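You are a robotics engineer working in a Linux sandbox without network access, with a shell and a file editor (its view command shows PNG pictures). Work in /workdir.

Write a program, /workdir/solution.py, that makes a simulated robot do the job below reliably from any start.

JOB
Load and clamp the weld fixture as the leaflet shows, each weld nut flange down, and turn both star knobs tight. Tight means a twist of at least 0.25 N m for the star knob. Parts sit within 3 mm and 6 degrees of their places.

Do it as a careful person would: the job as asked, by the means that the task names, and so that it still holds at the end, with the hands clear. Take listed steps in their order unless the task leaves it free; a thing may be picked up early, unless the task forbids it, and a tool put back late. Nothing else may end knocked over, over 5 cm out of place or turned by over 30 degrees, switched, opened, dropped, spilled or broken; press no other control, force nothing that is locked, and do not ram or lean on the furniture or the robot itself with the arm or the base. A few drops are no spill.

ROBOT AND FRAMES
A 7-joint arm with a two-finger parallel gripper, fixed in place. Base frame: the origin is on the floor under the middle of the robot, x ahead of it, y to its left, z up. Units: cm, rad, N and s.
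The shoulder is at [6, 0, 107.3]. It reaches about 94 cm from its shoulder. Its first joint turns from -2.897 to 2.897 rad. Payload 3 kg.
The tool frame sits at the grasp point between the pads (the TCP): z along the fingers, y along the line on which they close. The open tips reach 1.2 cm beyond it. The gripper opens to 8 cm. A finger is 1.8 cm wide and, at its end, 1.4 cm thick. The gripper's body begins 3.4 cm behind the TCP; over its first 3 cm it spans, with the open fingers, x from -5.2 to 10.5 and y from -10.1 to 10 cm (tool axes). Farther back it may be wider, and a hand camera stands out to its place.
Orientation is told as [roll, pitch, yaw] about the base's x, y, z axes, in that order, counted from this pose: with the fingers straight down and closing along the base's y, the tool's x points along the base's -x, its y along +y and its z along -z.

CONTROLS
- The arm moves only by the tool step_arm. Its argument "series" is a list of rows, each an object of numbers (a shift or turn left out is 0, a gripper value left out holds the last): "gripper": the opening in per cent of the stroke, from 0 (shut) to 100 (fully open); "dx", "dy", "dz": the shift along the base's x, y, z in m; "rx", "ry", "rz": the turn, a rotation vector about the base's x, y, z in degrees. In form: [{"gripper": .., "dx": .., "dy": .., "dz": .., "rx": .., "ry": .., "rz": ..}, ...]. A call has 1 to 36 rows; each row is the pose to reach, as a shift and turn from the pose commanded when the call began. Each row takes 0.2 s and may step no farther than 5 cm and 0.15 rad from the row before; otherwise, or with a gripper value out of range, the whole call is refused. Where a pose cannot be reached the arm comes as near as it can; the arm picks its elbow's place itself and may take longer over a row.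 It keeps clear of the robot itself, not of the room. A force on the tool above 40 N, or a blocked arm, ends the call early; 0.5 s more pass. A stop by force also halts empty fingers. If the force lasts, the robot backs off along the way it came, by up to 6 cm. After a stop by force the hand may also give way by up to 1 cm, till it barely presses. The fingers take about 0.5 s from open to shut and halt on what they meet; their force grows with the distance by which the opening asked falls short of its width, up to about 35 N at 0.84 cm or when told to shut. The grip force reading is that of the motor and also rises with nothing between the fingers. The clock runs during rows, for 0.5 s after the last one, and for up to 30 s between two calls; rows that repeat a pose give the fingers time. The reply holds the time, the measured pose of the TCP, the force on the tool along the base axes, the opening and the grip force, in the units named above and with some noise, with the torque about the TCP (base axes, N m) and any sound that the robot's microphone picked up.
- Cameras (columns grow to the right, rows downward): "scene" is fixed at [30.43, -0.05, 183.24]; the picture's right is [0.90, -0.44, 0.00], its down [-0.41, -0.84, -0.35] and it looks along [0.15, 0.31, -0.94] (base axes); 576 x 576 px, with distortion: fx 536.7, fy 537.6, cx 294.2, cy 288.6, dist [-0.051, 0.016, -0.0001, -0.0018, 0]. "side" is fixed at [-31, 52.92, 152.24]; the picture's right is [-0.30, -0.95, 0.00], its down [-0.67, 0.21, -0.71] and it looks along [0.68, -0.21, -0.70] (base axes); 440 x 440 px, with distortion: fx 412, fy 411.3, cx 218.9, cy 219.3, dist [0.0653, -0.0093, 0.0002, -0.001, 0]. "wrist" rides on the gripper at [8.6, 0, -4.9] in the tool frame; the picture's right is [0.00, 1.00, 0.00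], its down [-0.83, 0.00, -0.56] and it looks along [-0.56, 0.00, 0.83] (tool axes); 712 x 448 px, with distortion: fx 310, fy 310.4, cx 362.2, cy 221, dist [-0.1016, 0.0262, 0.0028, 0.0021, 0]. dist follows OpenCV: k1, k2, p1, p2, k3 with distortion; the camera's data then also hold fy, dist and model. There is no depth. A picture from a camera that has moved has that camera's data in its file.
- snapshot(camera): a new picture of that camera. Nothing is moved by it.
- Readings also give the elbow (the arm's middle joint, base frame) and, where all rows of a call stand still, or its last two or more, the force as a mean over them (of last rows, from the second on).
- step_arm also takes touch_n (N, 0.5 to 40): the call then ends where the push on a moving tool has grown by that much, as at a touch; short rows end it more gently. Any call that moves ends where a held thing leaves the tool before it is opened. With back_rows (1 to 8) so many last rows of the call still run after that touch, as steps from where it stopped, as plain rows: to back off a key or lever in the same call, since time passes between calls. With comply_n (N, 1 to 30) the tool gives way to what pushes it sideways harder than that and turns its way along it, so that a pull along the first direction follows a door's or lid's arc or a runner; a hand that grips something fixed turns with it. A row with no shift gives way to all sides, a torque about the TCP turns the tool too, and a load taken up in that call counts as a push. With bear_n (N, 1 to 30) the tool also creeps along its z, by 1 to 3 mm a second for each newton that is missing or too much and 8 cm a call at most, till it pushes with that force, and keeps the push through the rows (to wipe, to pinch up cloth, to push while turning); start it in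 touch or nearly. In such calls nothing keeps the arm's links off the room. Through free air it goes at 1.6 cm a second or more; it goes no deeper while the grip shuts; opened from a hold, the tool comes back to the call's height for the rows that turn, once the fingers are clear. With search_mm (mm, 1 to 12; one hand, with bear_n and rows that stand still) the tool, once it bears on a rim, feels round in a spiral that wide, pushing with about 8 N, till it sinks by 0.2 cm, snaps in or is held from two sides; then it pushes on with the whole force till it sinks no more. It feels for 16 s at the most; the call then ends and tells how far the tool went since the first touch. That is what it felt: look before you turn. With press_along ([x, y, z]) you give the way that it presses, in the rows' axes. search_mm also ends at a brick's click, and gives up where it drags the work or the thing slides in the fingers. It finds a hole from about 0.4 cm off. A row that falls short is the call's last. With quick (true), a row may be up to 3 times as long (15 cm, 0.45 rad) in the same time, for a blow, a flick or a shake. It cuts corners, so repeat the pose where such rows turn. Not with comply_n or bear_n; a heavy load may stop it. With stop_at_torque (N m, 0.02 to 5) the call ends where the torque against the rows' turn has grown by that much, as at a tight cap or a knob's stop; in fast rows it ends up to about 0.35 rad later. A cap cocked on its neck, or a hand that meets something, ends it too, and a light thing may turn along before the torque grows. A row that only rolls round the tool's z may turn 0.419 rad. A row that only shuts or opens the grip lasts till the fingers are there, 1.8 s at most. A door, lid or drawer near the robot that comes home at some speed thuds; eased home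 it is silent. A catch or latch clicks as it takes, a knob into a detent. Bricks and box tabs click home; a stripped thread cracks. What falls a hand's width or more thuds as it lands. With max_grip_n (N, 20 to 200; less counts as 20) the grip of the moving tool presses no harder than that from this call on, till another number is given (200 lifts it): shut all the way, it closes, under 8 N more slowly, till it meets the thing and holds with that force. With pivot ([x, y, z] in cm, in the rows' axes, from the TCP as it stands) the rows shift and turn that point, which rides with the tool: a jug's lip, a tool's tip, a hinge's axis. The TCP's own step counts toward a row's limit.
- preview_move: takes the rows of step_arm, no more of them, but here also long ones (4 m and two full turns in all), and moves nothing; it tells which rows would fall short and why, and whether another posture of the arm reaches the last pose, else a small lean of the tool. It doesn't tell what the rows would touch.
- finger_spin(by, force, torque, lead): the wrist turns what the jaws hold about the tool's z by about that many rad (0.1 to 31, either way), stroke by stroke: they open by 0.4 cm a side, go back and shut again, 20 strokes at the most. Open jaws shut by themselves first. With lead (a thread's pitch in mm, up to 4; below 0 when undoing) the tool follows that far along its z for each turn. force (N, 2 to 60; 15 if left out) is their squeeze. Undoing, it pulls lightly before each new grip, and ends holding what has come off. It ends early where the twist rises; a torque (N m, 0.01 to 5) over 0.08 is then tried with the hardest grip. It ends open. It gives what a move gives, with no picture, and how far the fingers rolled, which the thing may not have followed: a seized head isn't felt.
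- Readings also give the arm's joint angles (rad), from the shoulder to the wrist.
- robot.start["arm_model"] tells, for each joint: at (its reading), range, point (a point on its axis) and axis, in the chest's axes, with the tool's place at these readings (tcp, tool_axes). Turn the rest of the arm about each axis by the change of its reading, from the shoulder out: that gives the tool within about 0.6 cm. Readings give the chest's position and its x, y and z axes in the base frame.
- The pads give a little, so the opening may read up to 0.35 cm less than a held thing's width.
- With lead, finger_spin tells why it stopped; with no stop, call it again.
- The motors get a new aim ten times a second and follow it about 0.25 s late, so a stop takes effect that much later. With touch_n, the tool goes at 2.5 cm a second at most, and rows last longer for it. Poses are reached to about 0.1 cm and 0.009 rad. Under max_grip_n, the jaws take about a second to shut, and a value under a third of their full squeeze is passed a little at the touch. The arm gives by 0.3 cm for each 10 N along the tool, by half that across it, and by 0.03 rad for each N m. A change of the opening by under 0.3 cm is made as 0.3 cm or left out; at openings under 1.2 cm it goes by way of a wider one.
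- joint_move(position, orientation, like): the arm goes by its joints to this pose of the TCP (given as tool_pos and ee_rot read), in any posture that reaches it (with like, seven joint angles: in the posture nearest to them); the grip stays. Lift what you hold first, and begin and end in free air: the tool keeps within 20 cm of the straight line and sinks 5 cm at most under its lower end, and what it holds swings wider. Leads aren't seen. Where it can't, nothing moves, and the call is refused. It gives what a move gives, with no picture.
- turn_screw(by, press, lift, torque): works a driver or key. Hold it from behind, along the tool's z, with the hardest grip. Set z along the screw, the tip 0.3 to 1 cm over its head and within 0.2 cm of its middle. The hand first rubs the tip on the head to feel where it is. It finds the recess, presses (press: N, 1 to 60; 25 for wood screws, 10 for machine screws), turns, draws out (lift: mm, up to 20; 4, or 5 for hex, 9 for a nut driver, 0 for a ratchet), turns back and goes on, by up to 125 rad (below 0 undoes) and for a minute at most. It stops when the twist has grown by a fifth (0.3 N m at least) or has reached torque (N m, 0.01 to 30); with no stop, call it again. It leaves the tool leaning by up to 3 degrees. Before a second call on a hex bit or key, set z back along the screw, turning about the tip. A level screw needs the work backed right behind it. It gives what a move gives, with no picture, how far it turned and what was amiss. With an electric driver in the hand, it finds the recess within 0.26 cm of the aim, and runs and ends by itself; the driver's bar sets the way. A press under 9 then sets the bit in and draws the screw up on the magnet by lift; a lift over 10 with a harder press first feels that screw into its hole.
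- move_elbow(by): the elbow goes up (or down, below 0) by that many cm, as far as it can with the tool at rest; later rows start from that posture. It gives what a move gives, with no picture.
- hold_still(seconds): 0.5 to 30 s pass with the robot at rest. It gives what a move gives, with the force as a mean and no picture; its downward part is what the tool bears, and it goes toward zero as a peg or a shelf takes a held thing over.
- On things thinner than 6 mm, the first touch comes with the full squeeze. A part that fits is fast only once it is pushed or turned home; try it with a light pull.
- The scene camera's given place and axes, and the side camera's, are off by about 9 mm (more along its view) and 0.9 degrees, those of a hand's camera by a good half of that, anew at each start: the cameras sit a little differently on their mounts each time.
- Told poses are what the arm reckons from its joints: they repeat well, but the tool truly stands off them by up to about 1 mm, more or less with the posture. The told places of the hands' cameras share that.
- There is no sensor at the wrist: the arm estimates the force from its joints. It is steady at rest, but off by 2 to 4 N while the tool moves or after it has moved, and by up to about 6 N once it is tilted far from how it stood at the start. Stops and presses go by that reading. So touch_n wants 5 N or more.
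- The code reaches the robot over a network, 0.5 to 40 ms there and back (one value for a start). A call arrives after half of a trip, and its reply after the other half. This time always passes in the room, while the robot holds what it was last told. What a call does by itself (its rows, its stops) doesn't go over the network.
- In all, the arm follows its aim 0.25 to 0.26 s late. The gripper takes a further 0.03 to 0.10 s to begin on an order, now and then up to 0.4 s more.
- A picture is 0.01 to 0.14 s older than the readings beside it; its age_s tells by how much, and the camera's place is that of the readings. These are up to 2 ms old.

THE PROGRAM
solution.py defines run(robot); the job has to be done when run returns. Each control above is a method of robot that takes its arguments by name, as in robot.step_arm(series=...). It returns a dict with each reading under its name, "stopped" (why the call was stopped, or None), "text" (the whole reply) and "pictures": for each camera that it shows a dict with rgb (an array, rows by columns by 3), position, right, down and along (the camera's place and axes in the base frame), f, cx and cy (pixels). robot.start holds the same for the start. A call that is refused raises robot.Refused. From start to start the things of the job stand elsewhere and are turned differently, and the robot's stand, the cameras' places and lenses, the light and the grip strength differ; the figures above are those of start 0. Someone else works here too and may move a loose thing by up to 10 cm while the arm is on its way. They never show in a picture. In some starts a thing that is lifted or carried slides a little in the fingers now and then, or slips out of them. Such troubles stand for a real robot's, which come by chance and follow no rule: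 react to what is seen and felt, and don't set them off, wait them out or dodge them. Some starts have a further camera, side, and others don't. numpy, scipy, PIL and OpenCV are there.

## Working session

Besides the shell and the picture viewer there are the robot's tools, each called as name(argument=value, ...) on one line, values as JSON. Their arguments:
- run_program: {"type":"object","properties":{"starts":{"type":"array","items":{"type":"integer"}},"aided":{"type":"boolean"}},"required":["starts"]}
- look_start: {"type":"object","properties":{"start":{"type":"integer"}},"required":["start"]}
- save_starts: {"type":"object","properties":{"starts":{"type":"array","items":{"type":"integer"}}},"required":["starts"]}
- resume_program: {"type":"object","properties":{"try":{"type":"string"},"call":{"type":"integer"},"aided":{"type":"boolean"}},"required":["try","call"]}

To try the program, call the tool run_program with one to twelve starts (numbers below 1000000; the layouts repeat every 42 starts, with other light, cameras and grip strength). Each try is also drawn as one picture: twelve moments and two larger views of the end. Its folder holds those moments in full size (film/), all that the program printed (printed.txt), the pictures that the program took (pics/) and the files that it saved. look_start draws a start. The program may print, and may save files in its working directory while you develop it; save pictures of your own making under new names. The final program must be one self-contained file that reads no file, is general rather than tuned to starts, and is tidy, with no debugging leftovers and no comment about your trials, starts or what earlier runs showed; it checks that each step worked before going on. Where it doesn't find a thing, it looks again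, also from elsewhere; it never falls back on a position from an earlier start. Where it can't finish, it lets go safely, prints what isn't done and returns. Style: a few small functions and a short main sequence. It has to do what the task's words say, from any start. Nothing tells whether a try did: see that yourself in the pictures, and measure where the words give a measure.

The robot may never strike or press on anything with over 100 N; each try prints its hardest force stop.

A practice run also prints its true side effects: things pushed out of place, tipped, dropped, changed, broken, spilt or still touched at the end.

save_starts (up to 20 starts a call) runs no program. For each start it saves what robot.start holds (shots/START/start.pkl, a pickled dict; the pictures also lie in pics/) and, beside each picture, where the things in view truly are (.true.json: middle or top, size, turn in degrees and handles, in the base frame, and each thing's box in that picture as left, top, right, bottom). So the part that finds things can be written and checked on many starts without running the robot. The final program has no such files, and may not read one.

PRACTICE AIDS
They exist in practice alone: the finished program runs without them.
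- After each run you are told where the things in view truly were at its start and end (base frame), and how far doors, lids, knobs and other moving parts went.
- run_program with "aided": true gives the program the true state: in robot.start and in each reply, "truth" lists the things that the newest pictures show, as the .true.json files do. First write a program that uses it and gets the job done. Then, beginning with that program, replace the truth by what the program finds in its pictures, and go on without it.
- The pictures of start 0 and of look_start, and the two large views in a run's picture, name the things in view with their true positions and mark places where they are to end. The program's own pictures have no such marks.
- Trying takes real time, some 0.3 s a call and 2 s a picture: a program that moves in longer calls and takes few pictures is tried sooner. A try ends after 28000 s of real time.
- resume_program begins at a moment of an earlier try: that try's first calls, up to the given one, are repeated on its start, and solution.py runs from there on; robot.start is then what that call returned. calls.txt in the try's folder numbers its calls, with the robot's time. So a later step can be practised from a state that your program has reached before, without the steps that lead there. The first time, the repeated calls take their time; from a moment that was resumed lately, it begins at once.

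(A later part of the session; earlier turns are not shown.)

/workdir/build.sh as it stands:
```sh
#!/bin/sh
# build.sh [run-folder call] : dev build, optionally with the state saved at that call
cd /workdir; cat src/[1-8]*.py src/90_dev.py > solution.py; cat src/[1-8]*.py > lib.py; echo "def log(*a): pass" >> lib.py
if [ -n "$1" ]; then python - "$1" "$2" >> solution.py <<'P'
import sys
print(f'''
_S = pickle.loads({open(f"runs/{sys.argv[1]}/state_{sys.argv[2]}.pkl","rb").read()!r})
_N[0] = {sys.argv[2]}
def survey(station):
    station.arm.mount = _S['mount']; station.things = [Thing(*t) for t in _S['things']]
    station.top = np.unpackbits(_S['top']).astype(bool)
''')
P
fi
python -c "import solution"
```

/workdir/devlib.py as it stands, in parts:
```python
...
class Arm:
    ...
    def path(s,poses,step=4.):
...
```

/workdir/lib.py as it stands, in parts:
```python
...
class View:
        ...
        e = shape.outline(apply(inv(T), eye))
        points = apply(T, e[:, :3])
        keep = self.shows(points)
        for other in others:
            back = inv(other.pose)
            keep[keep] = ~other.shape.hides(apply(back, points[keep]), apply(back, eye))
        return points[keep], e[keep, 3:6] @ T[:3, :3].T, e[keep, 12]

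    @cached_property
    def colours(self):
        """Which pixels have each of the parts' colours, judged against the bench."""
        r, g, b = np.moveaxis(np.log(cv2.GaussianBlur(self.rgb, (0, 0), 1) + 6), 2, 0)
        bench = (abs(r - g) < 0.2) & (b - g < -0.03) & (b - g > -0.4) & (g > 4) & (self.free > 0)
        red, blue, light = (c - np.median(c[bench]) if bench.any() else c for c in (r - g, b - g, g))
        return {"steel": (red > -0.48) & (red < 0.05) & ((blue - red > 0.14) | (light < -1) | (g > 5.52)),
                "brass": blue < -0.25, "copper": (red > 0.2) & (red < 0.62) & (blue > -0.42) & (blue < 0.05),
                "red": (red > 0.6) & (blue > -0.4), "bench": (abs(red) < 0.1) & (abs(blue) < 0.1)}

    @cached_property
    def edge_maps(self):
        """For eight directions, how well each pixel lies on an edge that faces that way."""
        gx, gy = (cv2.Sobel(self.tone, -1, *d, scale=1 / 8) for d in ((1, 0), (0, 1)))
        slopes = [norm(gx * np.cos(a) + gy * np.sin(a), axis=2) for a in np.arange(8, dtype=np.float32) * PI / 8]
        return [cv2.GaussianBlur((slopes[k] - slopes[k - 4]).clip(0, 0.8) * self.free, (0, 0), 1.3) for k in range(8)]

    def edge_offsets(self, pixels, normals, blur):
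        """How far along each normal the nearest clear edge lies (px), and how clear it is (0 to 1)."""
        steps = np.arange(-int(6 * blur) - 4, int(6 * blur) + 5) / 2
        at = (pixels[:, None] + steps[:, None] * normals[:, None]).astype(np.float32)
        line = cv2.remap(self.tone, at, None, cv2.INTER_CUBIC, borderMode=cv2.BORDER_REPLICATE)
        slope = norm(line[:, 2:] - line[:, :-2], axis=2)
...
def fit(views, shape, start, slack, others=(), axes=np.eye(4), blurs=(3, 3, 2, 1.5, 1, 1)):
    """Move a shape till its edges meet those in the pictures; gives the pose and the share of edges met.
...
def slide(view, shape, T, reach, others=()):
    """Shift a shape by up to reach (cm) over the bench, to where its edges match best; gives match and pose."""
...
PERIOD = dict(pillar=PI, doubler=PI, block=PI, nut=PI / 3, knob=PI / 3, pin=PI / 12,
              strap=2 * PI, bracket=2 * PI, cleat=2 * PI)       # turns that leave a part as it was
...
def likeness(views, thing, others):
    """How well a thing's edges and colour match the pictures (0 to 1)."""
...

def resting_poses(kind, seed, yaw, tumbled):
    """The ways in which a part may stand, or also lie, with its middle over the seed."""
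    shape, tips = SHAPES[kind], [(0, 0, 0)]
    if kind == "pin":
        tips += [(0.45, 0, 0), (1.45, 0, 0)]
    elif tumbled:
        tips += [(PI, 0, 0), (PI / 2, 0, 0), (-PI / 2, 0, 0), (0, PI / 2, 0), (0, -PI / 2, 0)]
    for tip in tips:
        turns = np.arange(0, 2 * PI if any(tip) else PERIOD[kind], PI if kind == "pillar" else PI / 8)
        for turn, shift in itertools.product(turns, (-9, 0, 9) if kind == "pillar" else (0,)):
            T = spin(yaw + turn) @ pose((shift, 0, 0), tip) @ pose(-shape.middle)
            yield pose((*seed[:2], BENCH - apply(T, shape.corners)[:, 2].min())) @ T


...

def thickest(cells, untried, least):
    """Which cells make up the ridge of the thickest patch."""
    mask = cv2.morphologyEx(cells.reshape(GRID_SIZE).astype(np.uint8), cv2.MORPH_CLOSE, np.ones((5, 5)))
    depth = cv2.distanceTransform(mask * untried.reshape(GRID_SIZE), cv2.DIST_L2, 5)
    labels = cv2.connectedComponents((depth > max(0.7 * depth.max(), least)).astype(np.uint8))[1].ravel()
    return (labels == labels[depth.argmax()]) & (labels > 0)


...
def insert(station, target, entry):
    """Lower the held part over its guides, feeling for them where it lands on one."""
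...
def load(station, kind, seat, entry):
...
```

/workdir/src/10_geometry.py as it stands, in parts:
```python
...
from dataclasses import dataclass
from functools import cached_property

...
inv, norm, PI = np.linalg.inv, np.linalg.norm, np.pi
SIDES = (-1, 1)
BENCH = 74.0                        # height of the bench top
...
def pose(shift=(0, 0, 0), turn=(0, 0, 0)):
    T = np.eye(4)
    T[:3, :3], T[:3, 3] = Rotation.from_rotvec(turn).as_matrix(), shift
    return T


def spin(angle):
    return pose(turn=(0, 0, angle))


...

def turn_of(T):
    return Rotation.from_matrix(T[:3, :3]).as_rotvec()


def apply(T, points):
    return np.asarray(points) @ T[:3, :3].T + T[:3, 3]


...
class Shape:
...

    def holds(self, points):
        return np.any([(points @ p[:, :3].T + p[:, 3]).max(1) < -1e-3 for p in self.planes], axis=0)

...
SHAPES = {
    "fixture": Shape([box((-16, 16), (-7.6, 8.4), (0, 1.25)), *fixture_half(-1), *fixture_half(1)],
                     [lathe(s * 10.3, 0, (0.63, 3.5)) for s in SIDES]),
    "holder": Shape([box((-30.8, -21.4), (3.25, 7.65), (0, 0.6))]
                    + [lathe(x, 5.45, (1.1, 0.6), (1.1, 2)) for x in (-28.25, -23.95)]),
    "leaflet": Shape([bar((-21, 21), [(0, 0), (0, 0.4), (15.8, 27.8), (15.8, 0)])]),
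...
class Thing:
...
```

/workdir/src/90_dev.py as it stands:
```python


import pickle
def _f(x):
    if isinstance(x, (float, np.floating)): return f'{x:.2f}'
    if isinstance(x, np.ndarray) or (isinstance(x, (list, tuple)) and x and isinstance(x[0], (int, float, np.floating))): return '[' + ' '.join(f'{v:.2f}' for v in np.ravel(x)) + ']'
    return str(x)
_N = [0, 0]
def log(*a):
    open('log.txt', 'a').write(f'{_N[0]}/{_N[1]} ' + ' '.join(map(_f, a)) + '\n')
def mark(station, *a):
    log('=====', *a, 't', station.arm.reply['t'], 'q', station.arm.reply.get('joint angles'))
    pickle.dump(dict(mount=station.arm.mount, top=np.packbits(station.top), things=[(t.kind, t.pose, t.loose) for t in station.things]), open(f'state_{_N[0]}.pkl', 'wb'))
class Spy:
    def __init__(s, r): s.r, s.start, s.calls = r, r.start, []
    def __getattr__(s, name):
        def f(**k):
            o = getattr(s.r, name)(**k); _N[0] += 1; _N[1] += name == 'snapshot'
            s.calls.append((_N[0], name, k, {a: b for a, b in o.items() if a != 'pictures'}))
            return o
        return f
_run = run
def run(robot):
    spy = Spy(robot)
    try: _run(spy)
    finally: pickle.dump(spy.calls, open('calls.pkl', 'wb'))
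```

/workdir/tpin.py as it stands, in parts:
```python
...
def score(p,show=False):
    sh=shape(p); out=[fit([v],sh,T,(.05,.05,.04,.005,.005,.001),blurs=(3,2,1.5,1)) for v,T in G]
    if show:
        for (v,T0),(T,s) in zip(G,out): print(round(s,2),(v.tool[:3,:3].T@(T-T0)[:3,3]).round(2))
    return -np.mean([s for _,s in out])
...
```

View /workdir/v/k.png

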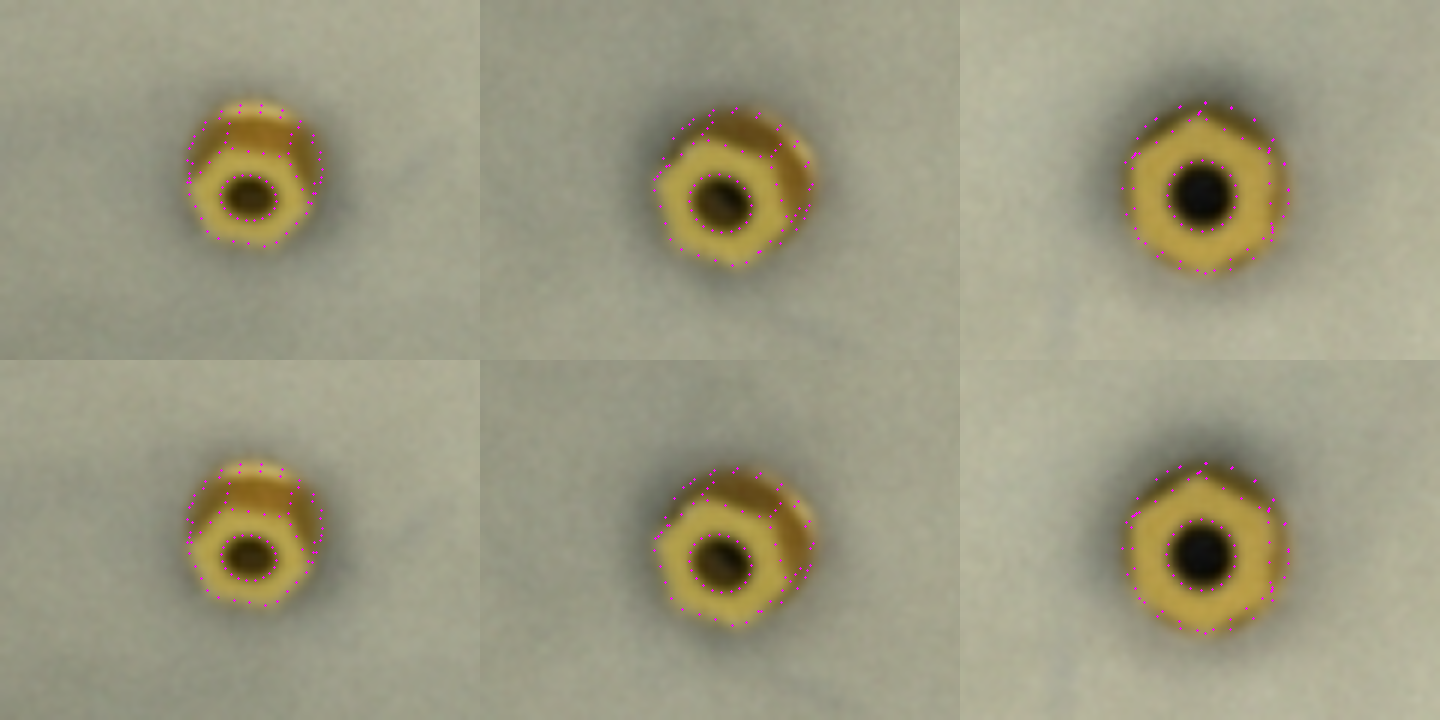

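```bash
cd /workdir && python - <<'P'
s=open('src/10_geometry.py').read()
s=s.replace('''    def holds(self, points):''','''    @cached_property
    def hull(self):
        """The outward normals of the convex hull's faces, and the faces' distances from the centre of mass."""
        mass = np.average([points.mean(0) for points in self.solids], 0, [ConvexHull(p).volume for p in self.solids])
        planes = np.unique(ConvexHull(self.corners - mass).equations.round(4), axis=0)
        return planes[:, :3], -planes[:, 3]

    def settled(self, up):
        """Which of its directions is up once the shape, let go with this one up, has come to rest."""
        normals, distances = self.hull
        for _ in range(8):
            up = -normals[np.argmin(normals @ up / distances)]
        return up

    def holds(self, points):''')
open('src/10_geometry.py','w').write(s)
s=open('src/25_find.py').read()
a=s.index('def resting_poses('); b=s.index('def thickest(')
s=s[:a]+'''@cache
def rests(kind):
    """The directions of a part that can be up while it lies on the bench; upright comes first."""
    shape, found = SHAPES[kind], [UP]
    turns = [spin(a)[:3, :3] for a in np.arange(0, 2 * PI - 0.01, PERIOD[kind])]
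    for up in map(shape.settled, -shape.hull[0]):
        if np.max(np.array(turns) @ up @ np.transpose(found)) < 0.97:
            found.append(up)
    return found


def placings(kind, up, seed, yaw):
    """Poses of a part with one of its directions up and its middle over the seed, turned every way."""
    shape = SHAPES[kind]
    for turn in np.arange(0, PERIOD[kind] if up[2] > 0.99 else 2 * PI, PI if kind == "pillar" else PI / 8):
        for shift in (-9, 0, 9) if kind == "pillar" else (0,):
            T = spin(yaw + turn) @ pose((shift, 0, 0)) @ tipping(up, UP) @ pose(-shape.middle)
            yield pose((*seed[:2], BENCH - apply(T, shape.corners)[:, 2].min())) @ T


def identify(views, kind, seed, yaw, others, tumbled):
    """The pose in which a part of this kind explains the pictures round the seed best, with its score."""
    shape, found = SHAPES[kind], []
    ups = rests(kind) + [(0.43, 0, 0.9)] if tumbled or kind == "pin" else [UP]
    slack = (1, 1, 0.4, 0.2, 0.2, 0.3) if len(ups) > 1 else (1, 1, 0.05, 0.005, 0.005, 0.3)
    for up in ups:
        starts = [slide(views[0], shape, T, 1.2 + shape.radius / 4, others) for T in placings(kind, up, seed, yaw)]
        for _, start in sorted(starts, key=lambda s: -s[0])[:5 if up is UP else 2]:
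            thing = Thing(kind, fit(views, shape, start, slack, others, blurs=(3, 2, 1.5, 1))[0])
            found.append((likeness(views, thing, others) + 0.03 * thing.pose[2, 2], thing))
    return max(found, key=lambda f: f[0])


'''+s[b:]
open('src/25_find.py','w').write(s)
s=open('src/10_geometry.py').read()
s=s.replace('import cached_property','import cache, cached_property').replace('SIDES = (-1, 1)','SIDES, UP = (-1, 1), np.array([0, 0, 1.0])')
s=s.replace('''def turn_of(T):''','''def tipping(a, b):
    """The shortest turn that takes the direction a to b."""
    axis = np.cross(a, b) + (1e-9, 0, 0)
    return pose(turn=axis / norm(axis) * np.arctan2(norm(axis), np.dot(a, b)))


def turn_of(T):''')
open('src/10_geometry.py','w').write(s)
P
./build.sh; python - <<'P'
import sys; sys.path.insert(0,'/workdir')
from lib import *
import pickle
for k in PERIOD: print(k,[u.round(2).tolist() for u in rests(k)])
S=pickle.load(open('/workdir/shots/0/start.pkl','rb'))
for j in S['arm_model']['joints'] if isinstance(S['arm_model'],dict) and 'joints' in S['arm_model'] else [S['arm_model']]: print(j)
P
```

```text
pillar [[0.0, 0.0, 1.0], [1.0, -0.0, -0.0], [-0.0, -0.0, -1.0]]
doubler [[0.0, 0.0, 1.0], [1.0, -0.0, -0.0], [0.0, 1.0, 0.0], [-0.0, -0.0, -1.0]]
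block [[0.0, 0.0, 1.0], [1.0, 0.0, 0.0], [0.63, 0.0, -0.77], [-0.0, 0.75, -0.66], [-0.0, 1.0, -0.0], [-0.0, 0.0, -1.0]]
nut [[0.0, 0.0, 1.0], [0.98, 0.16, -0.12], [0.98, -0.16, -0.12], [0.83, 0.48, -0.27], [0.0, -0.0, -1.0]]
knob [[0.0, 0.0, 1.0], [0.87, 0.5, -0.0], [0.62, 0.36, 0.7], [0.65, 0.1, 0.75], [-0.0, 0.0, -1.0]]
pin [[0.0, 0.0, 1.0], [0.97, 0.15, -0.18], [0.0, -0.0, -1.0]]
strap [[0.0, 0.0, 1.0], [1.0, 0.0, 0.0], [-0.0, -0.0, -1.0], [-0.0, -1.0, -0.0], [-1.0, -0.0, -0.0]]
bracket [[0.0, 0.0, 1.0], [0.99, 0.0, -0.12], [-0.0, 0.54, -0.84], [0.0, -1.0, -0.0], [-0.99, 0.0, -0.12]]
cleat [[0.0, 0.0, 1.0], [1.0, 0.0, 0.0], [-0.0, 1.0, -0.0], [-0.0, -0.57, -0.82], [-1.0, 0.0, 0.0]]
{'at': [-0.13282, -0.30473, -0.13736, 2.35026, -0.04625, 1.09415, -0.24225], 'range': [[-2.86234, 2.86234], [-1.72788, 1.72788], [-2.86234, 2.86234], [0.10472, 3.03687], [-2.86234, 2.86234], [-0.57596, 3.12414], [-3.64774, 2.07694]], 'point': [[6.0, 0.0, 0.0], [6.0, 0.0, 0.0], [-3.4, 1.26, 30.14], [4.18, -0.9, 32.6], [40.87, -10.37, 22.29], [40.87, -10.37, 22.29], [49.42, -12.48, 11.59]], 'axis': [[0.0, 0.0, 1.0], [0.1324, 0.9912, 0.0], [-0.2975, 0.0397, 0.9539], [0.2606, 0.9646, 0.0411], [0.8624, -0.2134, -0.459], [0.2402, 0.9707, -0.0001], [-0.0002, 0.0, -1.0]], 'slides': [False, False, False, False, False, False, False], 'tcp': [49.41, -12.48, 1.59], 'tool_axes': [[-1.0, 0.0002, 0.0002], [0.0002, 1.0, 0.0], [-0.0002, 0.0, -1.0]]}
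```

run_program(starts=[5,6,7,8,9,10,11,12], aided=true)

```text
start 5: the program ran to its end; ended at 897 s after 435 calls; force stops 0; side effects: none; picture: runs/015_start5/film.png
truly, at the start (base frame, cm): backing block middle [43.6, 76.6, 76.0], turned -23.0 degrees; hinge pillar middle [45.6, 26.5, 74.9], turned -44.0 degrees; door stay bracket middle [69.4, -7.3, 75.9], turned 46.0 degrees; pilot pin middle [43.6, 51.5, 76.5], turned -117.0 degrees; hinge doubler middle [25.8, 55.1, 74.7], turned -154.0 degrees; angle cleat middle [60.0, 49.2, 75.2], turned -39.0 degrees; clamp strap middle [84.9, 18.2, 74.6], turned -175.0 degrees; pilot pin middle [52.7, 57.5, 76.5], turned -15.0 degrees; hinge doubler middle [37.0, 47.7, 74.7], turned -150.0 degrees; angle cleat middle [75.2, -4.6, 75.2], turned -89.0 degrees; clamp strap middle [64.9, 6.5, 74.6], turned 15.0 degrees; weld nut middle [33.1, 57.4, 74.5], turned -57.0 degrees; weld nut middle [15.8, 53.8, 74.5], turned -134.0 degrees; weld nut middle [23.2, 66.7, 74.5], turned 54.0 degrees; weld nut middle [47.7, 67.4, 74.5], turned -98.0 degrees; star knob middle [79.3, 26.4, 75.0], turned -80.0 degrees
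truly, at the end (base frame, cm): backing block middle [57.7, 36.4, 77.4], turned -45.0 degrees; hinge pillar middle [57.6, 36.5, 77.2], turned -45.0 degrees; door stay bracket middle [57.7, 36.3, 79.0], turned -45.0 degrees; pilot pin middle [50.3, 43.7, 78.3], turned -97.0 degrees; hinge doubler middle [61.7, 32.3, 77.8], turned 135.0 degrees; angle cleat middle [58.9, 29.5, 77.7], turned -44.0 degrees; clamp strap middle [68.8, 29.4, 78.8], turned -45.0 degrees; pilot pin middle [64.9, 29.2, 78.3], turned -13.0 degrees; hinge doubler middle [53.5, 40.5, 77.8], turned 135.0 degrees; angle cleat middle [50.8, 37.7, 77.7], turned -45.0 degrees; clamp strap middle [50.6, 47.7, 78.8], turned -46.0 degrees; weld nut middle [52.5, 41.5, 78.9], turned -105.0 degrees; weld nut middle [60.6, 33.4, 78.9], turned -165.0 degrees; weld nut middle [62.8, 31.2, 78.9], turned 15.0 degrees; weld nut middle [54.6, 39.5, 78.9], turned -105.0 degrees; star knob middle [51.5, 48.4, 80.4], turned -129.0 degrees
done

start 6: the program ran to its end; ended at 456 s after 240 calls; force stops 0; side effects: wf cleat0 is still touched; picture: runs/015_start6/film.png
truly, at the start (base frame, cm): backing block middle [18.9, 40.3, 76.0], turned -61.0 degrees; hinge pillar middle [43.3, 17.1, 74.9], turned -44.0 degrees; door stay bracket middle [80.0, 21.1, 75.9], turned 48.0 degrees; pilot pin middle [38.4, 62.6, 76.5], turned 107.0 degrees; hinge doubler middle [28.4, 28.9, 74.7], turned -151.0 degrees; angle cleat middle [60.9, 39.7, 75.2], turned 34.0 degrees; clamp strap middle [67.6, 11.9, 74.6], turned -17.0 degrees; pilot pin middle [51.6, 47.9, 76.5], turned 122.0 degrees; hinge doubler middle [41.2, 56.3, 74.7], turned -62.0 degrees; angle cleat middle [54.7, 0.2,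 75.2], turned 39.0 degrees; clamp strap middle [63.9, 0.4, 74.6], turned 162.0 degrees; weld nut middle [15.7, 36.5, 74.5], turned 142.0 degrees; weld nut middle [30.1, 47.6, 74.5], turned 97.0 degrees; weld nut middle [25.5, 66.8, 74.5], turned -67.0 degrees; weld nut middle [23.9, 35.4, 74.5], turned -96.0 degrees; star knob middle [64.3, 32.8, 75.0], turned 51.0 degrees
truly, at the end (base frame, cm): backing block middle [50.6, 29.3, 77.4], turned -45.0 degrees; hinge pillar middle [50.6, 29.3, 77.2], turned -45.0 degrees; door stay bracket middle [50.6, 29.4, 79.0], turned -45.0 degrees; pilot pin middle [57.8, 22.1, 78.3], turned 92.0 degrees; hinge doubler middle [46.5, 33.5, 77.8], turned 135.0 degrees; angle cleat middle [47.4, 53.4, 87.2], turned 40.0 degrees; clamp strap middle [67.6, 11.9, 74.6], turned -17.0 degrees; pilot pin middle [43.3, 36.6, 78.3], turned 166.0 degrees; hinge doubler middle [54.7, 25.3, 77.8], turned -45.0 degrees; angle cleat middle [49.9, 18.2, 74.8], turned 139.0 degrees; clamp strap middle [63.9, 0.4, 74.6], turned 162.0 degrees; weld nut middle [53.6, 26.2, 79.0], turned 75.0 degrees; weld nut middle [45.4, 34.6, 79.0], turned 75.0 degrees; weld nut middle [55.7, 24.2, 79.0], turned -105.0 degrees; weld nut middle [47.5, 32.4, 79.0], turned -105.0 degrees; star knob middle [64.3, 32.8, 75.0], turned 51.0 degrees
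cleat: the arm was stopped on its way
cleat: the grip missed the cleat
cleat: the grip missed the cleat
cleat: the grip missed the cleat
cleat: the grip missed the cleat
cleat: the cleat is not where it was
cleat: the grip missed the cleat
cleat: the grip missed the cleat
Not done: a cleat could not be loaded

start 7: the program ran to its end; ended at 522 s after 288 calls; force stops 0; side effects: none; picture: runs/015_start7/film.png
truly, at the start (base frame, cm): backing block middle [62.7, 24.0, 76.0], turned -37.0 degrees; hinge pillar middle [49.6, 7.7, 74.9], turned -107.0 degrees; door stay bracket middle [77.6, 8.3, 75.9], turned 12.0 degrees; pilot pin middle [47.1, 25.8, 76.5], turned -51.0 degrees; hinge doubler middle [77.2, 39.2, 74.7], turned 55.0 degrees; angle cleat middle [65.1, -14.8, 75.2], turned 87.0 degrees; clamp strap middle [56.7, -21.2, 74.6], turned -131.0 degrees; pilot pin middle [58.2, 31.8, 76.5], turned -164.0 degrees; hinge doubler middle [54.8, 50.4, 74.7], turned -86.0 degrees; angle cleat middle [81.9, -29.3, 75.2], turned 44.0 degrees; clamp strap middle [67.8, -26.2, 74.6], turned -65.0 degrees; weld nut middle [60.9, 41.4, 74.5], turned 150.0 degrees; weld nut middle [66.9, 51.6, 74.5], turned -101.0 degrees; weld nut middle [79.9, 16.7, 74.5], turned 73.0 degrees; weld nut middle [69.0, 37.9, 74.5], turned 49.0 degrees; star knob middle [72.9, -33.8, 75.0], turned 30.0 degrees
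truly, at the end (base frame, cm): backing block middle [66.5, 5.0, 77.4], turned -90.0 degrees; hinge pillar middle [66.4, 5.1, 77.2], turned -90.0 degrees; door stay bracket middle [77.6, 8.3, 75.9], turned 12.0 degrees; pilot pin middle [66.5, -5.3, 78.3], turned -79.0 degrees; hinge doubler middle [66.5, -0.7, 77.8], turned 90.0 degrees; angle cleat middle [65.1, -14.8, 75.2], turned 87.0 degrees; clamp strap middle [56.7, -21.2, 74.6], turned -131.0 degrees; pilot pin middle [66.5, 15.3, 78.3], turned 167.0 degrees; hinge doubler middle [66.5, 10.9, 77.8], turned -90.0 degrees; angle cleat middle [81.9, -29.3, 75.2], turned 44.0 degrees; clamp strap middle [67.8, -26.2, 74.6], turned -65.0 degrees; weld nut middle [66.4, 12.3, 79.0], turned 90.0 degrees; weld nut middle [66.9, 51.6, 74.5], turned -101.0 degrees; weld nut middle [66.4, 9.3, 79.0], turned 150.0 degrees; weld nut middle [66.6, 41.4, 74.5], turned -146.0 degrees; star knob middle [72.9, -33.8, 75.0], turned 30.0 degrees
pin: the pin didn't come up
nut: the nut didn't come up
nut: the nut is not where it was
Not done: a nut could not be loaded

start 8: the program ran to its end; ended at 917 s after 439 calls; force stops 0; side effects: none; picture: runs/015_start8/film.png
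truly, at the start (base frame, cm): backing block middle [4.1, 58.0, 76.0], turned 53.0 degrees; hinge pillar middle [25.6, 39.7, 74.9], turned 112.0 degrees; door stay bracket middle [71.5, 16.2, 75.9], turned 13.0 degrees; pilot pin middle [20.2, 78.7, 76.5], turned 1.0 degrees; hinge doubler middle [34.8, 75.8, 74.7], turned 31.0 degrees; angle cleat middle [73.0, 36.9, 75.2], turned 44.0 degrees; clamp strap middle [70.6, 28.2, 74.6], turned -136.0 degrees; pilot pin middle [22.9, 69.0, 77.1], turned 30.0 degrees; hinge doubler middle [32.1, 66.2, 74.7], turned 56.0 degrees; angle cleat middle [64.3, 40.8, 75.2], turned -96.0 degrees; clamp strap middle [55.0, 21.8, 74.6], turned -13.0 degrees; weld nut middle [8.7, 49.2, 74.5], turned 77.0 degrees; weld nut middle [25.3, 57.0, 74.5], turned 31.0 degrees; weld nut middle [10.1, 83.4, 74.5], turned -17.0 degrees; weld nut middle [16.6, 73.5, 74.5], turned 157.0 degrees; star knob middle [36.6, 20.4, 75.0], turned 80.0 degrees
truly, at the end (base frame, cm): backing block middle [40.0, 47.0, 77.4], turned -45.0 degrees; hinge pillar middle [39.9, 47.1, 77.2], turned 135.0 degrees; door stay bracket middle [40.0, 47.0, 79.0], turned -45.0 degrees; pilot pin middle [47.2, 39.7, 78.3], turned -13.0 degrees; hinge doubler middle [44.1, 42.8, 77.8], turned -45.0 degrees; angle cleat middle [41.2, 40.2, 77.7], turned -45.0 degrees; clamp strap middle [51.1, 40.1, 78.8], turned -44.0 degrees; pilot pin middle [32.6, 54.3, 78.3], turned 40.0 degrees; hinge doubler middle [35.8, 51.1, 77.8], turned -45.0 degrees; angle cleat middle [33.1, 48.3, 77.7], turned -45.0 degrees; clamp strap middle [33.1, 58.2, 78.8], turned -45.0 degrees; weld nut middle [34.8, 52.2, 78.9], turned 15.0 degrees; weld nut middle [43.1, 44.0, 78.9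], turned 75.0 degrees; weld nut middle [45.1, 41.8, 78.9], turned -45.0 degrees; weld nut middle [36.9, 50.1, 78.9], turned 135.0 degrees; star knob middle [33.9, 59.0, 80.4], turned -177.0 degrees
done

start 9: the program ran to its end; ended at 936 s after 457 calls; force stops 0; side effects: none; picture: runs/015_start9/film.png
truly, at the start (base frame, cm): backing block middle [17.5, 82.9, 76.0], turned 151.0 degrees; hinge pillar middle [34.5, 35.8, 74.9], turned -45.0 degrees; door stay bracket middle [82.4, 31.8, 75.9], turned 133.0 degrees; pilot pin middle [40.3, 77.7, 76.5], turned -172.0 degrees; hinge doubler middle [21.0, 39.5, 74.7], turned -51.0 degrees; angle cleat middle [62.5, 51.2, 75.2], turned 179.0 degrees; clamp strap middle [64.3, 13.4, 74.6], turned -108.0 degrees; pilot pin middle [51.2, 56.2, 76.5], turned 149.0 degrees; hinge doubler middle [20.7, 50.4, 74.7], turned -127.0 degrees; angle cleat middle [68.8, 25.6, 75.2], turned -119.0 degrees; clamp strap middle [52.0, 26.8, 74.6], turned -133.0 degrees; weld nut middle [36.1, 44.0, 74.5], turned -161.0 degrees; weld nut middle [44.0, 66.8, 74.5], turned -141.0 degrees; weld nut middle [31.3, 71.5, 74.5], turned -151.0 degrees; weld nut middle [9.6, 67.0, 74.5], turned 16.0 degrees; star knob middle [73.9, 8.4, 75.0], turned -11.0 degrees
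truly, at the end (base frame, cm): backing block middle [50.6, 43.4, 77.4], turned 135.0 degrees; hinge pillar middle [50.5, 43.5, 77.2], turned -45.0 degrees; door stay bracket middle [50.6, 43.4, 79.0], turned -45.0 degrees; pilot pin middle [57.8, 36.2, 78.3], turned 69.0 degrees; hinge doubler middle [54.6, 39.3, 77.8], turned -45.0 degrees; angle cleat middle [51.9, 36.7, 77.7], turned -45.0 degrees; clamp strap middle [43.6, 54.6, 78.8], turned -45.0 degrees; pilot pin middle [43.2, 50.8, 78.3], turned 121.0 degrees; hinge doubler middle [46.5, 47.6, 77.8], turned 135.0 degrees; angle cleat middle [43.7, 44.8, 77.7], turned -45.0 degrees; clamp strap middle [61.7, 36.5, 78.8], turned -45.0 degrees; weld nut middle [45.4, 48.7, 78.9], turned 135.0 degrees; weld nut middle [47.6, 46.6, 78.9], turned 134.0 degrees; weld nut middle [53.6, 40.4, 78.9], turned -165.0 degrees; weld nut middle [55.7, 38.3, 78.9], turned -45.0 degrees; star knob middle [62.6, 37.4, 80.4], turned -14.0 degrees
cleat: the cleat didn't come up
done

start 10: the program ran to its end; ended at 902 s after 447 calls; force stops 0; side effects: none; picture: runs/015_start10/film.png
truly, at the start (base frame, cm): backing block middle [58.2, 24.7, 76.0], turned -51.0 degrees; hinge pillar middle [46.5, -8.1, 74.9], turned 90.0 degrees; door stay bracket middle [77.3, -47.4, 75.9], turned -130.0 degrees; pilot pin middle [65.6, 6.9, 76.5], turned 145.0 degrees; hinge doubler middle [50.5, 36.6, 74.7], turned -134.0 degrees; angle cleat middle [46.3, -27.8, 75.2], turned -176.0 degrees; clamp strap middle [69.0, -31.2, 74.6], turned -32.0 degrees; pilot pin middle [74.2, -18.0, 76.5], turned -64.0 degrees; hinge doubler middle [53.3, 16.8, 74.7], turned -107.0 degrees; angle cleat middle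 [50.0, -52.2, 75.2], turned -146.0 degrees; clamp strap middle [52.9, -38.9, 74.6], turned -70.0 degrees; weld nut middle [71.4, -6.1, 74.5], turned -94.0 degrees; weld nut middle [43.4, 12.2, 74.5], turned 164.0 degrees; weld nut middle [38.2, 0.1, 74.5], turned -148.0 degrees; weld nut middle [72.4, 21.6, 74.5], turned -130.0 degrees; star knob middle [38.6, -13.7, 75.0], turned 173.0 degrees
truly, at the end (base frame, cm): backing block middle [61.5, -10.0, 77.4], turned -91.0 degrees; hinge pillar middle [61.5, -10.1, 77.2], turned 90.0 degrees; door stay bracket middle [61.5, -10.0, 79.0], turned -90.0 degrees; pilot pin middle [61.5, 0.3, 78.3], turned 146.0 degrees; hinge doubler middle [61.6, -15.9, 77.8], turned 90.0 degrees; angle cleat middle [57.5, -4.2, 77.7], turned -90.0 degrees; clamp strap middle [64.6, 2.8, 78.8], turned -90.0 degrees; pilot pin middle [61.5, -20.3, 78.3], turned -155.0 degrees; hinge doubler middle [61.5, -4.3, 77.8], turned -90.0 degrees; angle cleat middle [57.6, -15.8, 77.7], turned -90.0 degrees; clamp strap middle [64.6, -22.8, 78.8], turned -90.0 degrees; weld nut middle [61.5, -17.3, 78.9], turned 150.0 degrees; weld nut middle [61.5, -2.7, 78.9], turned 150.0 degrees; weld nut middle [61.5, -5.7, 78.9], turned -150.0 degrees; weld nut middle [61.5, -14.4, 78.9], turned 150.0 degrees; star knob middle [65.7, 2.8, 80.4], turned -112.0 degrees
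nut: the nut is not where it was
done

start 11: the program ran to its end; ended at 879 s after 424 calls; force stops 0; side effects: none; picture: runs/015_start11/film.png
truly, at the start (base frame, cm): backing block middle [22.3, 73.3, 76.0], turned 6.0 degrees; hinge pillar middle [19.5, 43.4, 74.9], turned 138.0 degrees; door stay bracket middle [52.6, 41.8, 75.9], turned -13.0 degrees; pilot pin middle [11.1, 61.8, 76.5], turned -13.0 degrees; hinge doubler middle [-6.9, 59.3, 74.7], turned -87.0 degrees; angle cleat middle [67.2, 20.6, 75.2], turned -46.0 degrees; clamp strap middle [49.6, 19.4, 74.6], turned 53.0 degrees; pilot pin middle [33.7, 61.0, 76.5], turned 122.0 degrees; hinge doubler middle [2.9, 76.1, 74.7], turned -71.0 degrees; angle cleat middle [70.4, 37.5, 75.2], turned -40.0 degrees; clamp strap middle [36.4, 26.3, 74.6], turned -31.0 degrees; weld nut middle [-10.2, 70.8, 74.5], turned -49.0 degrees; weld nut middle [9.1, 82.2, 74.5], turned -160.0 degrees; weld nut middle [8.1, 69.8, 74.5], turned 57.0 degrees; weld nut middle [3.9, 62.3, 74.5], turned -157.0 degrees; star knob middle [44.2, 12.7, 75.0], turned 78.0 degrees
truly, at the end (base frame, cm): backing block middle [32.9, 47.0, 77.4], turned -45.0 degrees; hinge pillar middle [32.8, 47.0, 77.2], turned 135.0 degrees; door stay bracket middle [32.9, 46.9, 79.0], turned -45.0 degrees; pilot pin middle [40.1, 39.7, 78.3], turned -25.0 degrees; hinge doubler middle [37.0, 42.8, 77.8], turned 135.0 degrees; angle cleat middle [34.3, 40.1, 77.7], turned -45.0 degrees; clamp strap middle [44.1, 40.1, 78.8], turned -45.0 degrees; pilot pin middle [25.6, 54.3, 78.3], turned -159.0 degrees; hinge doubler middle [28.7, 51.1, 77.8], turned -45.0 degrees; angle cleat middle [26.0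, 48.4, 77.7], turned -45.0 degrees; clamp strap middle [26.0, 58.1, 78.8], turned -45.0 degrees; weld nut middle [38.0, 41.9, 78.9], turned -104.0 degrees; weld nut middle [35.9, 44.0, 78.9], turned -164.0 degrees; weld nut middle [29.8, 50.0, 78.9], turned 15.0 degrees; weld nut middle [27.7, 52.2, 78.9], turned -104.0 degrees; star knob middle [26.8, 59.0, 80.4], turned -155.0 degrees
doubler: the arm was stopped on its way
done

start 12: the program ran to its end; ended at 1077 s after 520 calls; force stops 0; side effects: none; picture: runs/015_start12/film.png
truly, at the start (base frame, cm): backing block middle [30.1, 41.5, 76.0], turned -63.0 degrees; hinge pillar middle [39.4, 24.8, 74.9], turned -47.0 degrees; door stay bracket middle [60.6, 2.9, 75.9], turned 54.0 degrees; pilot pin middle [48.6, 55.6, 76.5], turned 34.0 degrees; hinge doubler middle [35.5, 69.8, 74.7], turned -76.0 degrees; angle cleat middle [60.0, 43.6, 75.2], turned -154.0 degrees; clamp strap middle [58.1, 17.0, 74.6], turned -45.0 degrees; pilot pin middle [28.5, 26.0, 76.5], turned 21.0 degrees; hinge doubler middle [30.9, 53.7, 74.7], turned -66.0 degrees; angle cleat middle [84.2, 23.1, 75.2], turned -140.0 degrees; clamp strap middle [75.5, 21.2, 74.6], turned 167.0 degrees; weld nut middle [20.8, 47.9, 74.5], turned 103.0 degrees; weld nut middle [38.3, 35.4, 74.5], turned -55.0 degrees; weld nut middle [14.4, 51.7, 74.5], turned -116.0 degrees; weld nut middle [6.6, 53.4, 74.5], turned 31.0 degrees; star knob middle [83.5, 13.7, 75.0], turned 29.0 degrees
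truly, at the end (base frame, cm): backing block middle [50.6, 36.4, 77.4], turned -45.0 degrees; hinge pillar middle [50.5, 36.5, 77.2], turned -45.0 degrees; door stay bracket middle [50.6, 36.4, 79.0], turned -45.0 degrees; pilot pin middle [43.3, 43.7, 78.3], turned -36.0 degrees; hinge doubler middle [54.7, 32.4, 77.8], turned -45.0 degrees; angle cleat middle [43.7, 37.8, 77.7], turned -45.0 degrees; clamp strap middle [43.7, 47.6, 78.8], turned -45.0 degrees; pilot pin middle [57.8, 29.2, 78.3], turned 6.0 degrees; hinge doubler middle [46.5, 40.6, 77.8], turned -45.0 degrees; angle cleat middle [51.9, 29.6, 77.7], turned -46.0 degrees; clamp strap middle [61.7, 29.5, 78.8], turned -45.0 degrees; weld nut middle [47.5, 39.4, 78.9], turned 75.0 degrees; weld nut middle [45.4, 41.6, 78.9], turned 15.0 degrees; weld nut middle [53.6, 33.4, 78.9], turned -165.0 degrees; weld nut middle [55.8, 31.2, 78.9], turned -45.0 degrees; star knob middle [44.5, 48.4, 80.4], turned -66.0 degrees
nut: the way down to the nut is blocked
cleat: the grip missed the cleat
cleat: the grip missed the cleat
cleat: the grip missed the cleat
cleat: the grip missed the cleat
cleat: the grip missed the cleat
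cleat: the grip missed the cleat
cleat: there is no free spot on the bench
cleat: the grip missed the cleat
cleat: the grip missed the cleat
done
```

```bash
cd /workdir; python rep.py 015 > /tmp/r.txt; wc -l /tmp/r.txt; head -150 /tmp/r.txt
```

```text
293 /tmp/r.txt
## runs/015_start10 446/81
121/34 ===== nut [4.30 0.00 4.38]
   128/36 inhand [0.02 0.03 0.04] 0.58 [0.04 0.03 0.07] 0.28 0.85 TRUE [-0.04  0.05  0.01] 0
132/37 ===== nut [7.30 0.00 4.38]
   132/37 fetch nut [-3.89 9.92 -0.03] 1.00 0.78
   149/42 refit [0.02 -0.61 -0.00] [-0.05 0.05 5.85] 0.10 lean 0.00
   149/42 SETBACK the nut is not where it was 271.30 [-23.22 10.87 6.40] 2.90 None
      truth [72.7, 9.9, 74.5] tilt 1 [74.0, 75.0]
      truth [61.5, -2.7, 79.0] tilt 0 [78.5, 79.5]
      truth [61.5, -5.7, 79.0] tilt 0 [78.5, 79.5]
      truth [61.5, -14.4, 79.0] tilt 0 [78.5, 79.5]
   156/45 gone nut
   156/45 fetch nut [-17.59 11.52 -0.03] 1.00 0.32
183/52 ===== bracket [0.00 0.00 3.03]
   183/52 fetch bracket [37.41 15.76 -0.03] 1.00 0.40
   198/56 fetch bracket [35.64 9.62 -0.10] 1.00 0.01
248/69 ===== strap [-12.80 4.20 4.13]
   252/70 grip 1.96 2 40.10
259/72 ===== strap [12.80 4.20 4.13]
   263/73 grip 1.96 2 39.90
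   {'search': 5, 'insert': 17}
## runs/015_start11 423/74
   24/10 mount [-0.09 -0.07 1.43] [-0.10 0.17 -0.53] F [32.88 47.08 74.07] 10 missing ['nut']
72/22 ===== doubler [-5.80 0.00 3.03]
   78/23 SETBACK the arm was stopped on its way 152.90 [-41.79 -0.52 6.89] 0.00 stopped in row 1: the held thing left the tool; the comman
      truth [-6.9, 59.3, 74.7] tilt 0 [74.0, 75.3]
      truth [2.2, 75.3, 74.7] tilt 0 [74.0, 75.3]
   86/26 review [2.90 76.20 74.00] missing ['nut']
134/38 ===== nut [4.30 0.00 4.38]
   134/38 fetch nut [-41.64 7.97 -0.05] 1.00 0.20
172/48 ===== bracket [0.00 0.00 3.03]
   172/48 fetch bracket [17.71 10.20 -0.08] 1.00 0.20
   200/55 check [0.06 -0.15 0.01] [-2.72 0.10 2.83] 0.42
224/62 ===== strap [-12.80 4.20 4.13]
   228/63 grip 1.96 2 38.80
235/65 ===== strap [12.80 4.20 4.13]
   239/66 grip 1.96 2 38.80
   {'search': 7, 'insert': 17}
## runs/015_start12 519/105
52/16 ===== block [0.00 0.00 1.33]
   63/18 search [-0.05 0.04 0.65] 2.98 120.70 stopped in row 3: it sank and bears again, or is held from t
101/28 ===== nut [-7.30 0.00 4.38]
   104/29 SETBACK the way down to the nut is blocked 187.80 [-7.98 -9.37 2.64] 2.34 stopped in row 11: the force on the tool changed by as
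      truth [20.8, 47.9, 74.5] tilt 0 [74.0, 75.0]
      truth [38.3, 35.4, 74.5] tilt 0 [74.0, 75.0]
      truth [14.4, 51.7, 74.5] tilt 0 [74.0, 75.0]
      truth [6.6, 53.4, 74.5] tilt 0 [74.0, 75.0]
148/41 ===== nut [7.30 0.00 4.38]
   156/43 inhand [-0.03 0.04 -0.04] 0.41 [-0.08 0.03 -0.04] -0.04 0.73 TRUE [-0.11 -0.    0.  ] 0
161/44 ===== bracket [0.00 0.00 3.03]
   168/46 inhand [0.03 0.03 0.03] 0.45 [0.04 0.03 0.04] -1.17 0.55 TRUE [ 0.04 -0.05  0.03] 0
172/47 ===== cleat [-5.80 -4.00 2.43]
   172/47 fetch cleat [1.49 11.76 0.00] 1.00 0.40
   177/48 grip 0.00 3.35 23.40
   177/48 SETBACK the grip missed the cleat 322.50 [1.56 11.58 1.56] 0.00 None
      truth [65.3, 40.7, 75.2] tilt 0 [74.0, 76.4]
      truth [84.2, 23.1, 75.2] tilt 0 [74.0, 76.4]
   185/51 gone cleat
   185/51 fetch cleat [7.24 13.47 0.03] 1.00 0.10
   189/52 grip 0.21 3.35 30.00
   189/52 SETBACK the grip missed the cleat 351.50 [7.36 13.47 1.76] 0.21 None
      truth [65.9, 39.4, 75.2] tilt 0 [74.0, 76.4]
      truth [84.2, 23.1, 75.2] tilt 0 [74.0, 76.4]
   196/55 gone cleat
   196/55 fetch cleat [8.72 12.94 0.03] 1.00 0.10
   200/56 grip 0.21 3.35 29.80
   200/56 SETBACK the grip missed the cleat 371.70 [8.83 12.88 1.61] 0.21 None
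      truth [66.5, 37.9, 75.2] tilt 0 [74.0, 76.4]
      truth [84.2, 23.1, 75.2] tilt 0 [74.0, 76.4]
   207/59 gone cleat
   207/59 fetch cleat [10.08 12.25 0.07] 1.00 0.20
   211/60 grip 0.21 3.35 30.10
   211/60 SETBACK the grip missed the cleat 391.90 [10.15 12.27 1.78] 0.21 None
      truth [67.1, 36.6, 75.2] tilt 0 [74.0, 76.4]
      truth [84.2, 23.1, 75.2] tilt 0 [74.0, 76.4]
   218/63 gone cleat
   218/63 fetch cleat [11.46 11.75 -0.00] 1.00 0.20
   222/64 grip 0.21 3.35 29.50
   222/64 SETBACK the grip missed the cleat 412.60 [11.56 11.73 1.66] 0.21 None
      truth [67.7, 35.2, 75.2] tilt 0 [74.0, 76.4]
      truth [84.2, 23.1, 75.2] tilt 0 [74.0, 76.4]
   229/67 gone cleat
   229/67 fetch cleat [12.87 11.30 0.04] 1.00 0.30
   233/68 grip 0.20 3.35 30.10
   233/68 SETBACK the grip missed the cleat 436.40 [12.93 11.25 1.80] 0.20 None
      truth [68.4, 33.9, 75.2] tilt 0 [74.0, 76.4]
      truth [84.2, 23.1, 75.2] tilt 0 [74.0, 76.4]
   240/71 gone cleat
   240/71 fetch cleat [17.25 9.72 0.70] 0.91 0.02
   245/72 SETBACK there is no free spot on the bench 456.90 [17.35 10.13 6.87] 3.27 None
      truth [70.0, 31.3, 80.8] tilt 24 [78.9, 82.6]
      truth [84.2, 23.1, 75.2] tilt 0 [74.0, 76.4]
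270/78 ===== cleat [5.80 -4.00 2.43]
   270/78 fetch cleat [33.13 14.40 -0.00] 1.00 0.20
   274/79 grip 0.21 3.35 30.20
   274/79 SETBACK the grip missed the cleat 540.30 [33.18 14.36 1.68] 0.21 None
      truth [43.7, 37.8, 77.7] tilt 0 [76.5, 78.9]
      truth [85.2, 21.9, 75.2] tilt 0 [74.0, 76.4]
   281/82 gone cleat
   281/82 fetch cleat [34.57 14.23 -0.03] 1.00 0.20
   285/83 grip 0.21 3.35 29.60
   285/83 SETBACK the grip missed the cleat 561.20 [34.73 14.26 1.87] 0.21 None
      truth [43.7, 37.8, 77.7] tilt 0 [76.5, 78.9]
      truth [86.3, 20.8, 75.2] tilt 0 [74.0, 76.4]
   292/86 gone cleat
   292/86 fetch cleat [36.28 14.41 -0.04] 1.00 0.54
320/93 ===== strap [-12.80 4.20 4.13]
   325/94 grip 1.96 2 29.60
   328/95 inhand [0.02 0.03 0.04] 0.46 [-0.02 0.02 0.12] -0.88 0.80 TRUE [ 0.06 -0.01  0.03] 0
332/96 ===== strap [12.80 4.20 4.13]
   336/97 grip 1.96 2 30.00
   339/98 inhand [0.03 0.03 0.05] 0.71 [0.02 0.03 0.09] -0.30 0.84 TRUE [0.08 0.02 0.07] 0
   {'search': 7, 'insert': 17}
## runs/015_start5 434/77
46/16 ===== block [0.00 0.00 1.33]
   46/16 fetch block [-38.33 18.37 -0.03] 1.00 0.40
   70/22 search [-0.15 -0.04 0.46] 2.98 135.90 stopped in row 3: it sank and bears again, or is held from t
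176/50 ===== cleat [5.80 -4.00 2.43]
   176/50 fetch cleat [-7.38 10.62 -0.02] 1.00 0.43
203/57 ===== strap [-12.80 4.20 4.13]
   207/58 grip 1.96 2 36.60
215/60 ===== strap [12.80 4.20 4.13]
   215/60 fetch strap [33.15 5.64 -0.04] 1.00 0.52
   234/65 grip 1.96 2 36.00
329/70 ===== knob [12.80 4.20 5.33]
   329/70 fetch knob [40.66 10.16 -0.04] 1.00 0.84
   334/71 grip 3.32 3.68 36.10
   {'search': 5, 'insert': 17}
## runs/015_start6 239/72
39/13 ===== pin [10.30 0.00 1.78]
   46/15 inhand [0.02 0.02 0.02] 0.50 [0.07 0.01 0.01] -0.08 0.63 TRUE [-0.   -0.01  0.06] 0
50/16 ===== block [0.00 0.00 1.33]
   59/18 search [-0.04 -0.12 0.51] 2.98 126.00 stopped in row 3: it sank and bears again, or is held from t
98/28 ===== nut [-7.30 0.00 4.38]
   106/30 inhand [0.00 -0.01 0.00] 0.21 [0.06 -0.01 0.13] -0.39 0.91 TRUE [ 0.03 -0.02  0.09] 0
110/31 ===== nut [-4.30 0.00 4.38]
   117/33 inhand [0.02 -0.00 0.03] 0.69 [0.04 -0.01 0.04] -0.51 0.84 TRUE [ 0.04 -0.08  0.  ] 0
134/37 ===== nut [7.30 0.00 4.38]
   141/39 inhand [0.02 0.00 0.04] 0.49 [0.04 -0.01 0.06] -0.49 0.80 TRUE [ 0.04 -0.04 -0.01] 0
145/40 ===== bracket [0.00 0.00 3.03]
   153/42 inhand [0.00 0.04 -0.00] 0.18 [0.32 -0.03 0.13] -0.65 0.64 TRUE [0.3  0.04 0.03] 0
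157/43 ===== cleat [-5.80 -4.00 2.43]
   163/44 SETBACK the arm was stopped on its way 303.10 [8.98 -11.08 9.65] 0.00 stopped in row 21: the held thing left the tool; the comma
      truth [60.9, 39.7, 75.2] tilt 0 [74.0, 76.4]
      truth [49.9, 18.2, 74.8] tilt 167 [73.3, 76.4]
   171/47 seed steel [7.60 -9.20 0.60] cleat 0.37
   171/47 seed steel [9.20 -8.80 0.60] cleat 0.30
   171/47 seed steel [7.40 -9.60 1.80] cleat 0.35
   171/47 seed steel [7.40 -9.73 3.20] cleat 0.37
   171/47 seed steel [8.80 -9.40 3.20] cleat 0.25
```

```bash
cd /workdir && sed -n '151,293p' /tmp/r.txt | grep -v -E "grip 1.9|gone|seed|TRUE \[-?0?\.?0| \[ ?-?0\.0" | awk '!/truth/ || !/tilt 0/' | cut -c1-125 | head -60
```

```text
   171/47 review [49.01 15.19 74.00] missing ['cleat']
   171/47 fetch cleat [0.14 14.65 -0.03] 1.00 0.00
   175/48 grip 0.19 3.35 42.70
      truth [49.9, 18.2, 74.8] tilt 167 [73.3, 76.4]
   182/51 review [60.93 39.65 75.17] missing ['cleat']
   182/51 fetch cleat [-1.57 14.88 -0.13] 1.00 0.01
   186/52 grip 0.19 3.35 42.10
   186/52 SETBACK the grip missed the cleat 355.60 [-1.66 14.90 1.46] 0.19 None
      truth [49.9, 18.2, 74.8] tilt 167 [73.3, 76.4]
   193/55 review [59.87 41.02 75.07] missing ['cleat']
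   193/55 fetch cleat [-3.30 14.98 -0.23] 1.00 0.00
   197/56 grip 0.19 3.35 41.80
   197/56 SETBACK the grip missed the cleat 376.40 [-3.26 15.08 1.45] 0.19 None
      truth [49.9, 18.2, 74.8] tilt 167 [73.3, 76.4]
   204/59 review [58.73 42.32 74.97] missing ['cleat']
   204/59 fetch cleat [-4.73 15.37 -0.13] 1.00 0.01
   208/60 grip 0.19 3.35 42.70
   208/60 SETBACK the grip missed the cleat 397.00 [-4.75 15.49 1.50] 0.19 None
      truth [49.9, 18.2, 74.8] tilt 167 [73.3, 76.4]
   215/63 review [57.99 43.61 75.07] missing ['cleat']
   215/63 fetch cleat [-6.09 15.61 0.18] 1.00 0.00
   217/64 SETBACK the cleat is not where it was 413.60 [-6.16 15.70 6.57] 4.56 None
      truth [49.9, 18.2, 74.8] tilt 167 [73.3, 76.4]
   224/67 review [57.23 44.75 75.38] missing ['cleat']
   224/67 fetch cleat [-15.88 14.42 -0.07] 1.00 0.10
   228/68 grip 0.19 3.35 41.90
   228/68 SETBACK the grip missed the cleat 434.00 [-15.99 14.58 1.60] 0.19 None
      truth [49.9, 18.2, 74.8] tilt 167 [73.3, 76.4]
   235/71 review [49.43 50.81 75.13] missing ['cleat']
   235/71 fetch cleat [-17.53 14.63 -0.09] 1.00 0.00
   239/72 grip 0.19 3.35 41.60
   239/72 SETBACK the grip missed the cleat 454.40 [-17.64 14.68 1.48] 0.19 None
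      truth [49.9, 18.2, 74.8] tilt 167 [73.3, 76.4]
   {'search': 4, 'insert': 11}
## runs/015_start7 287/82
23/10 ===== pin [-10.30 0.00 1.78]
   28/11 SETBACK the pin didn't come up 62.10 [-26.76 -8.26 8.63] 0.00 stopped in row 2: the held thing left the tool; the co
      truth [58.5, 32.1, 76.6] tilt 10 [73.9, 79.3]
92/29 ===== doubler [5.80 0.00 3.03]
   92/29 fetch doubler [-34.19 10.69 -0.06] 1.00 0.10
119/36 ===== nut [-7.30 0.00 4.38]
   124/37 SETBACK the nut didn't come up 233.20 [-32.93 2.58 6.52] 0.00 stopped in row 2: the held thing left the tool; the c
      truth [66.0, 36.6, 74.5] tilt 179 [74.0, 75.0]
143/43 ===== nut [-4.30 0.00 4.38]
   143/43 fetch nut [-11.72 13.46 -0.01] 1.00 0.10
169/50 ===== nut [4.30 0.00 4.38]
   169/50 fetch nut [-31.60 -0.50 0.99] -1.00 0.00
   173/51 grip 2.10 1.72 29.80
   184/54 fetch nut [-31.69 -1.21 0.99] -1.00 0.04
   199/58 fetch nut [-31.60 -2.36 0.95] -1.00 0.01
   215/62 fetch nut [-31.53 -2.37 0.96] -1.00 0.03
   220/63 grip 2.10 1.72 29.90
   232/66 fetch nut [-31.66 -2.32 0.94] -1.00 0.03
   236/67 grip 2.10 1.72 30.10
   248/70 fetch nut [-31.64 -2.38 1.01] -1.00 0.02
   250/71 SETBACK the nut is not where it was 457.60 [-31.62 -2.33 6.45] 2.94 None
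      truth [66.3, 40.2, 74.5] tilt 180 [74.0, 75.0]
   257/74 fetch nut [-36.11 0.34 0.99] -1.00 0.02
   272/78 fetch nut [-36.34 0.01 1.00] -1.00 0.03
   276/79 grip 2.10 1.72 30.00
```

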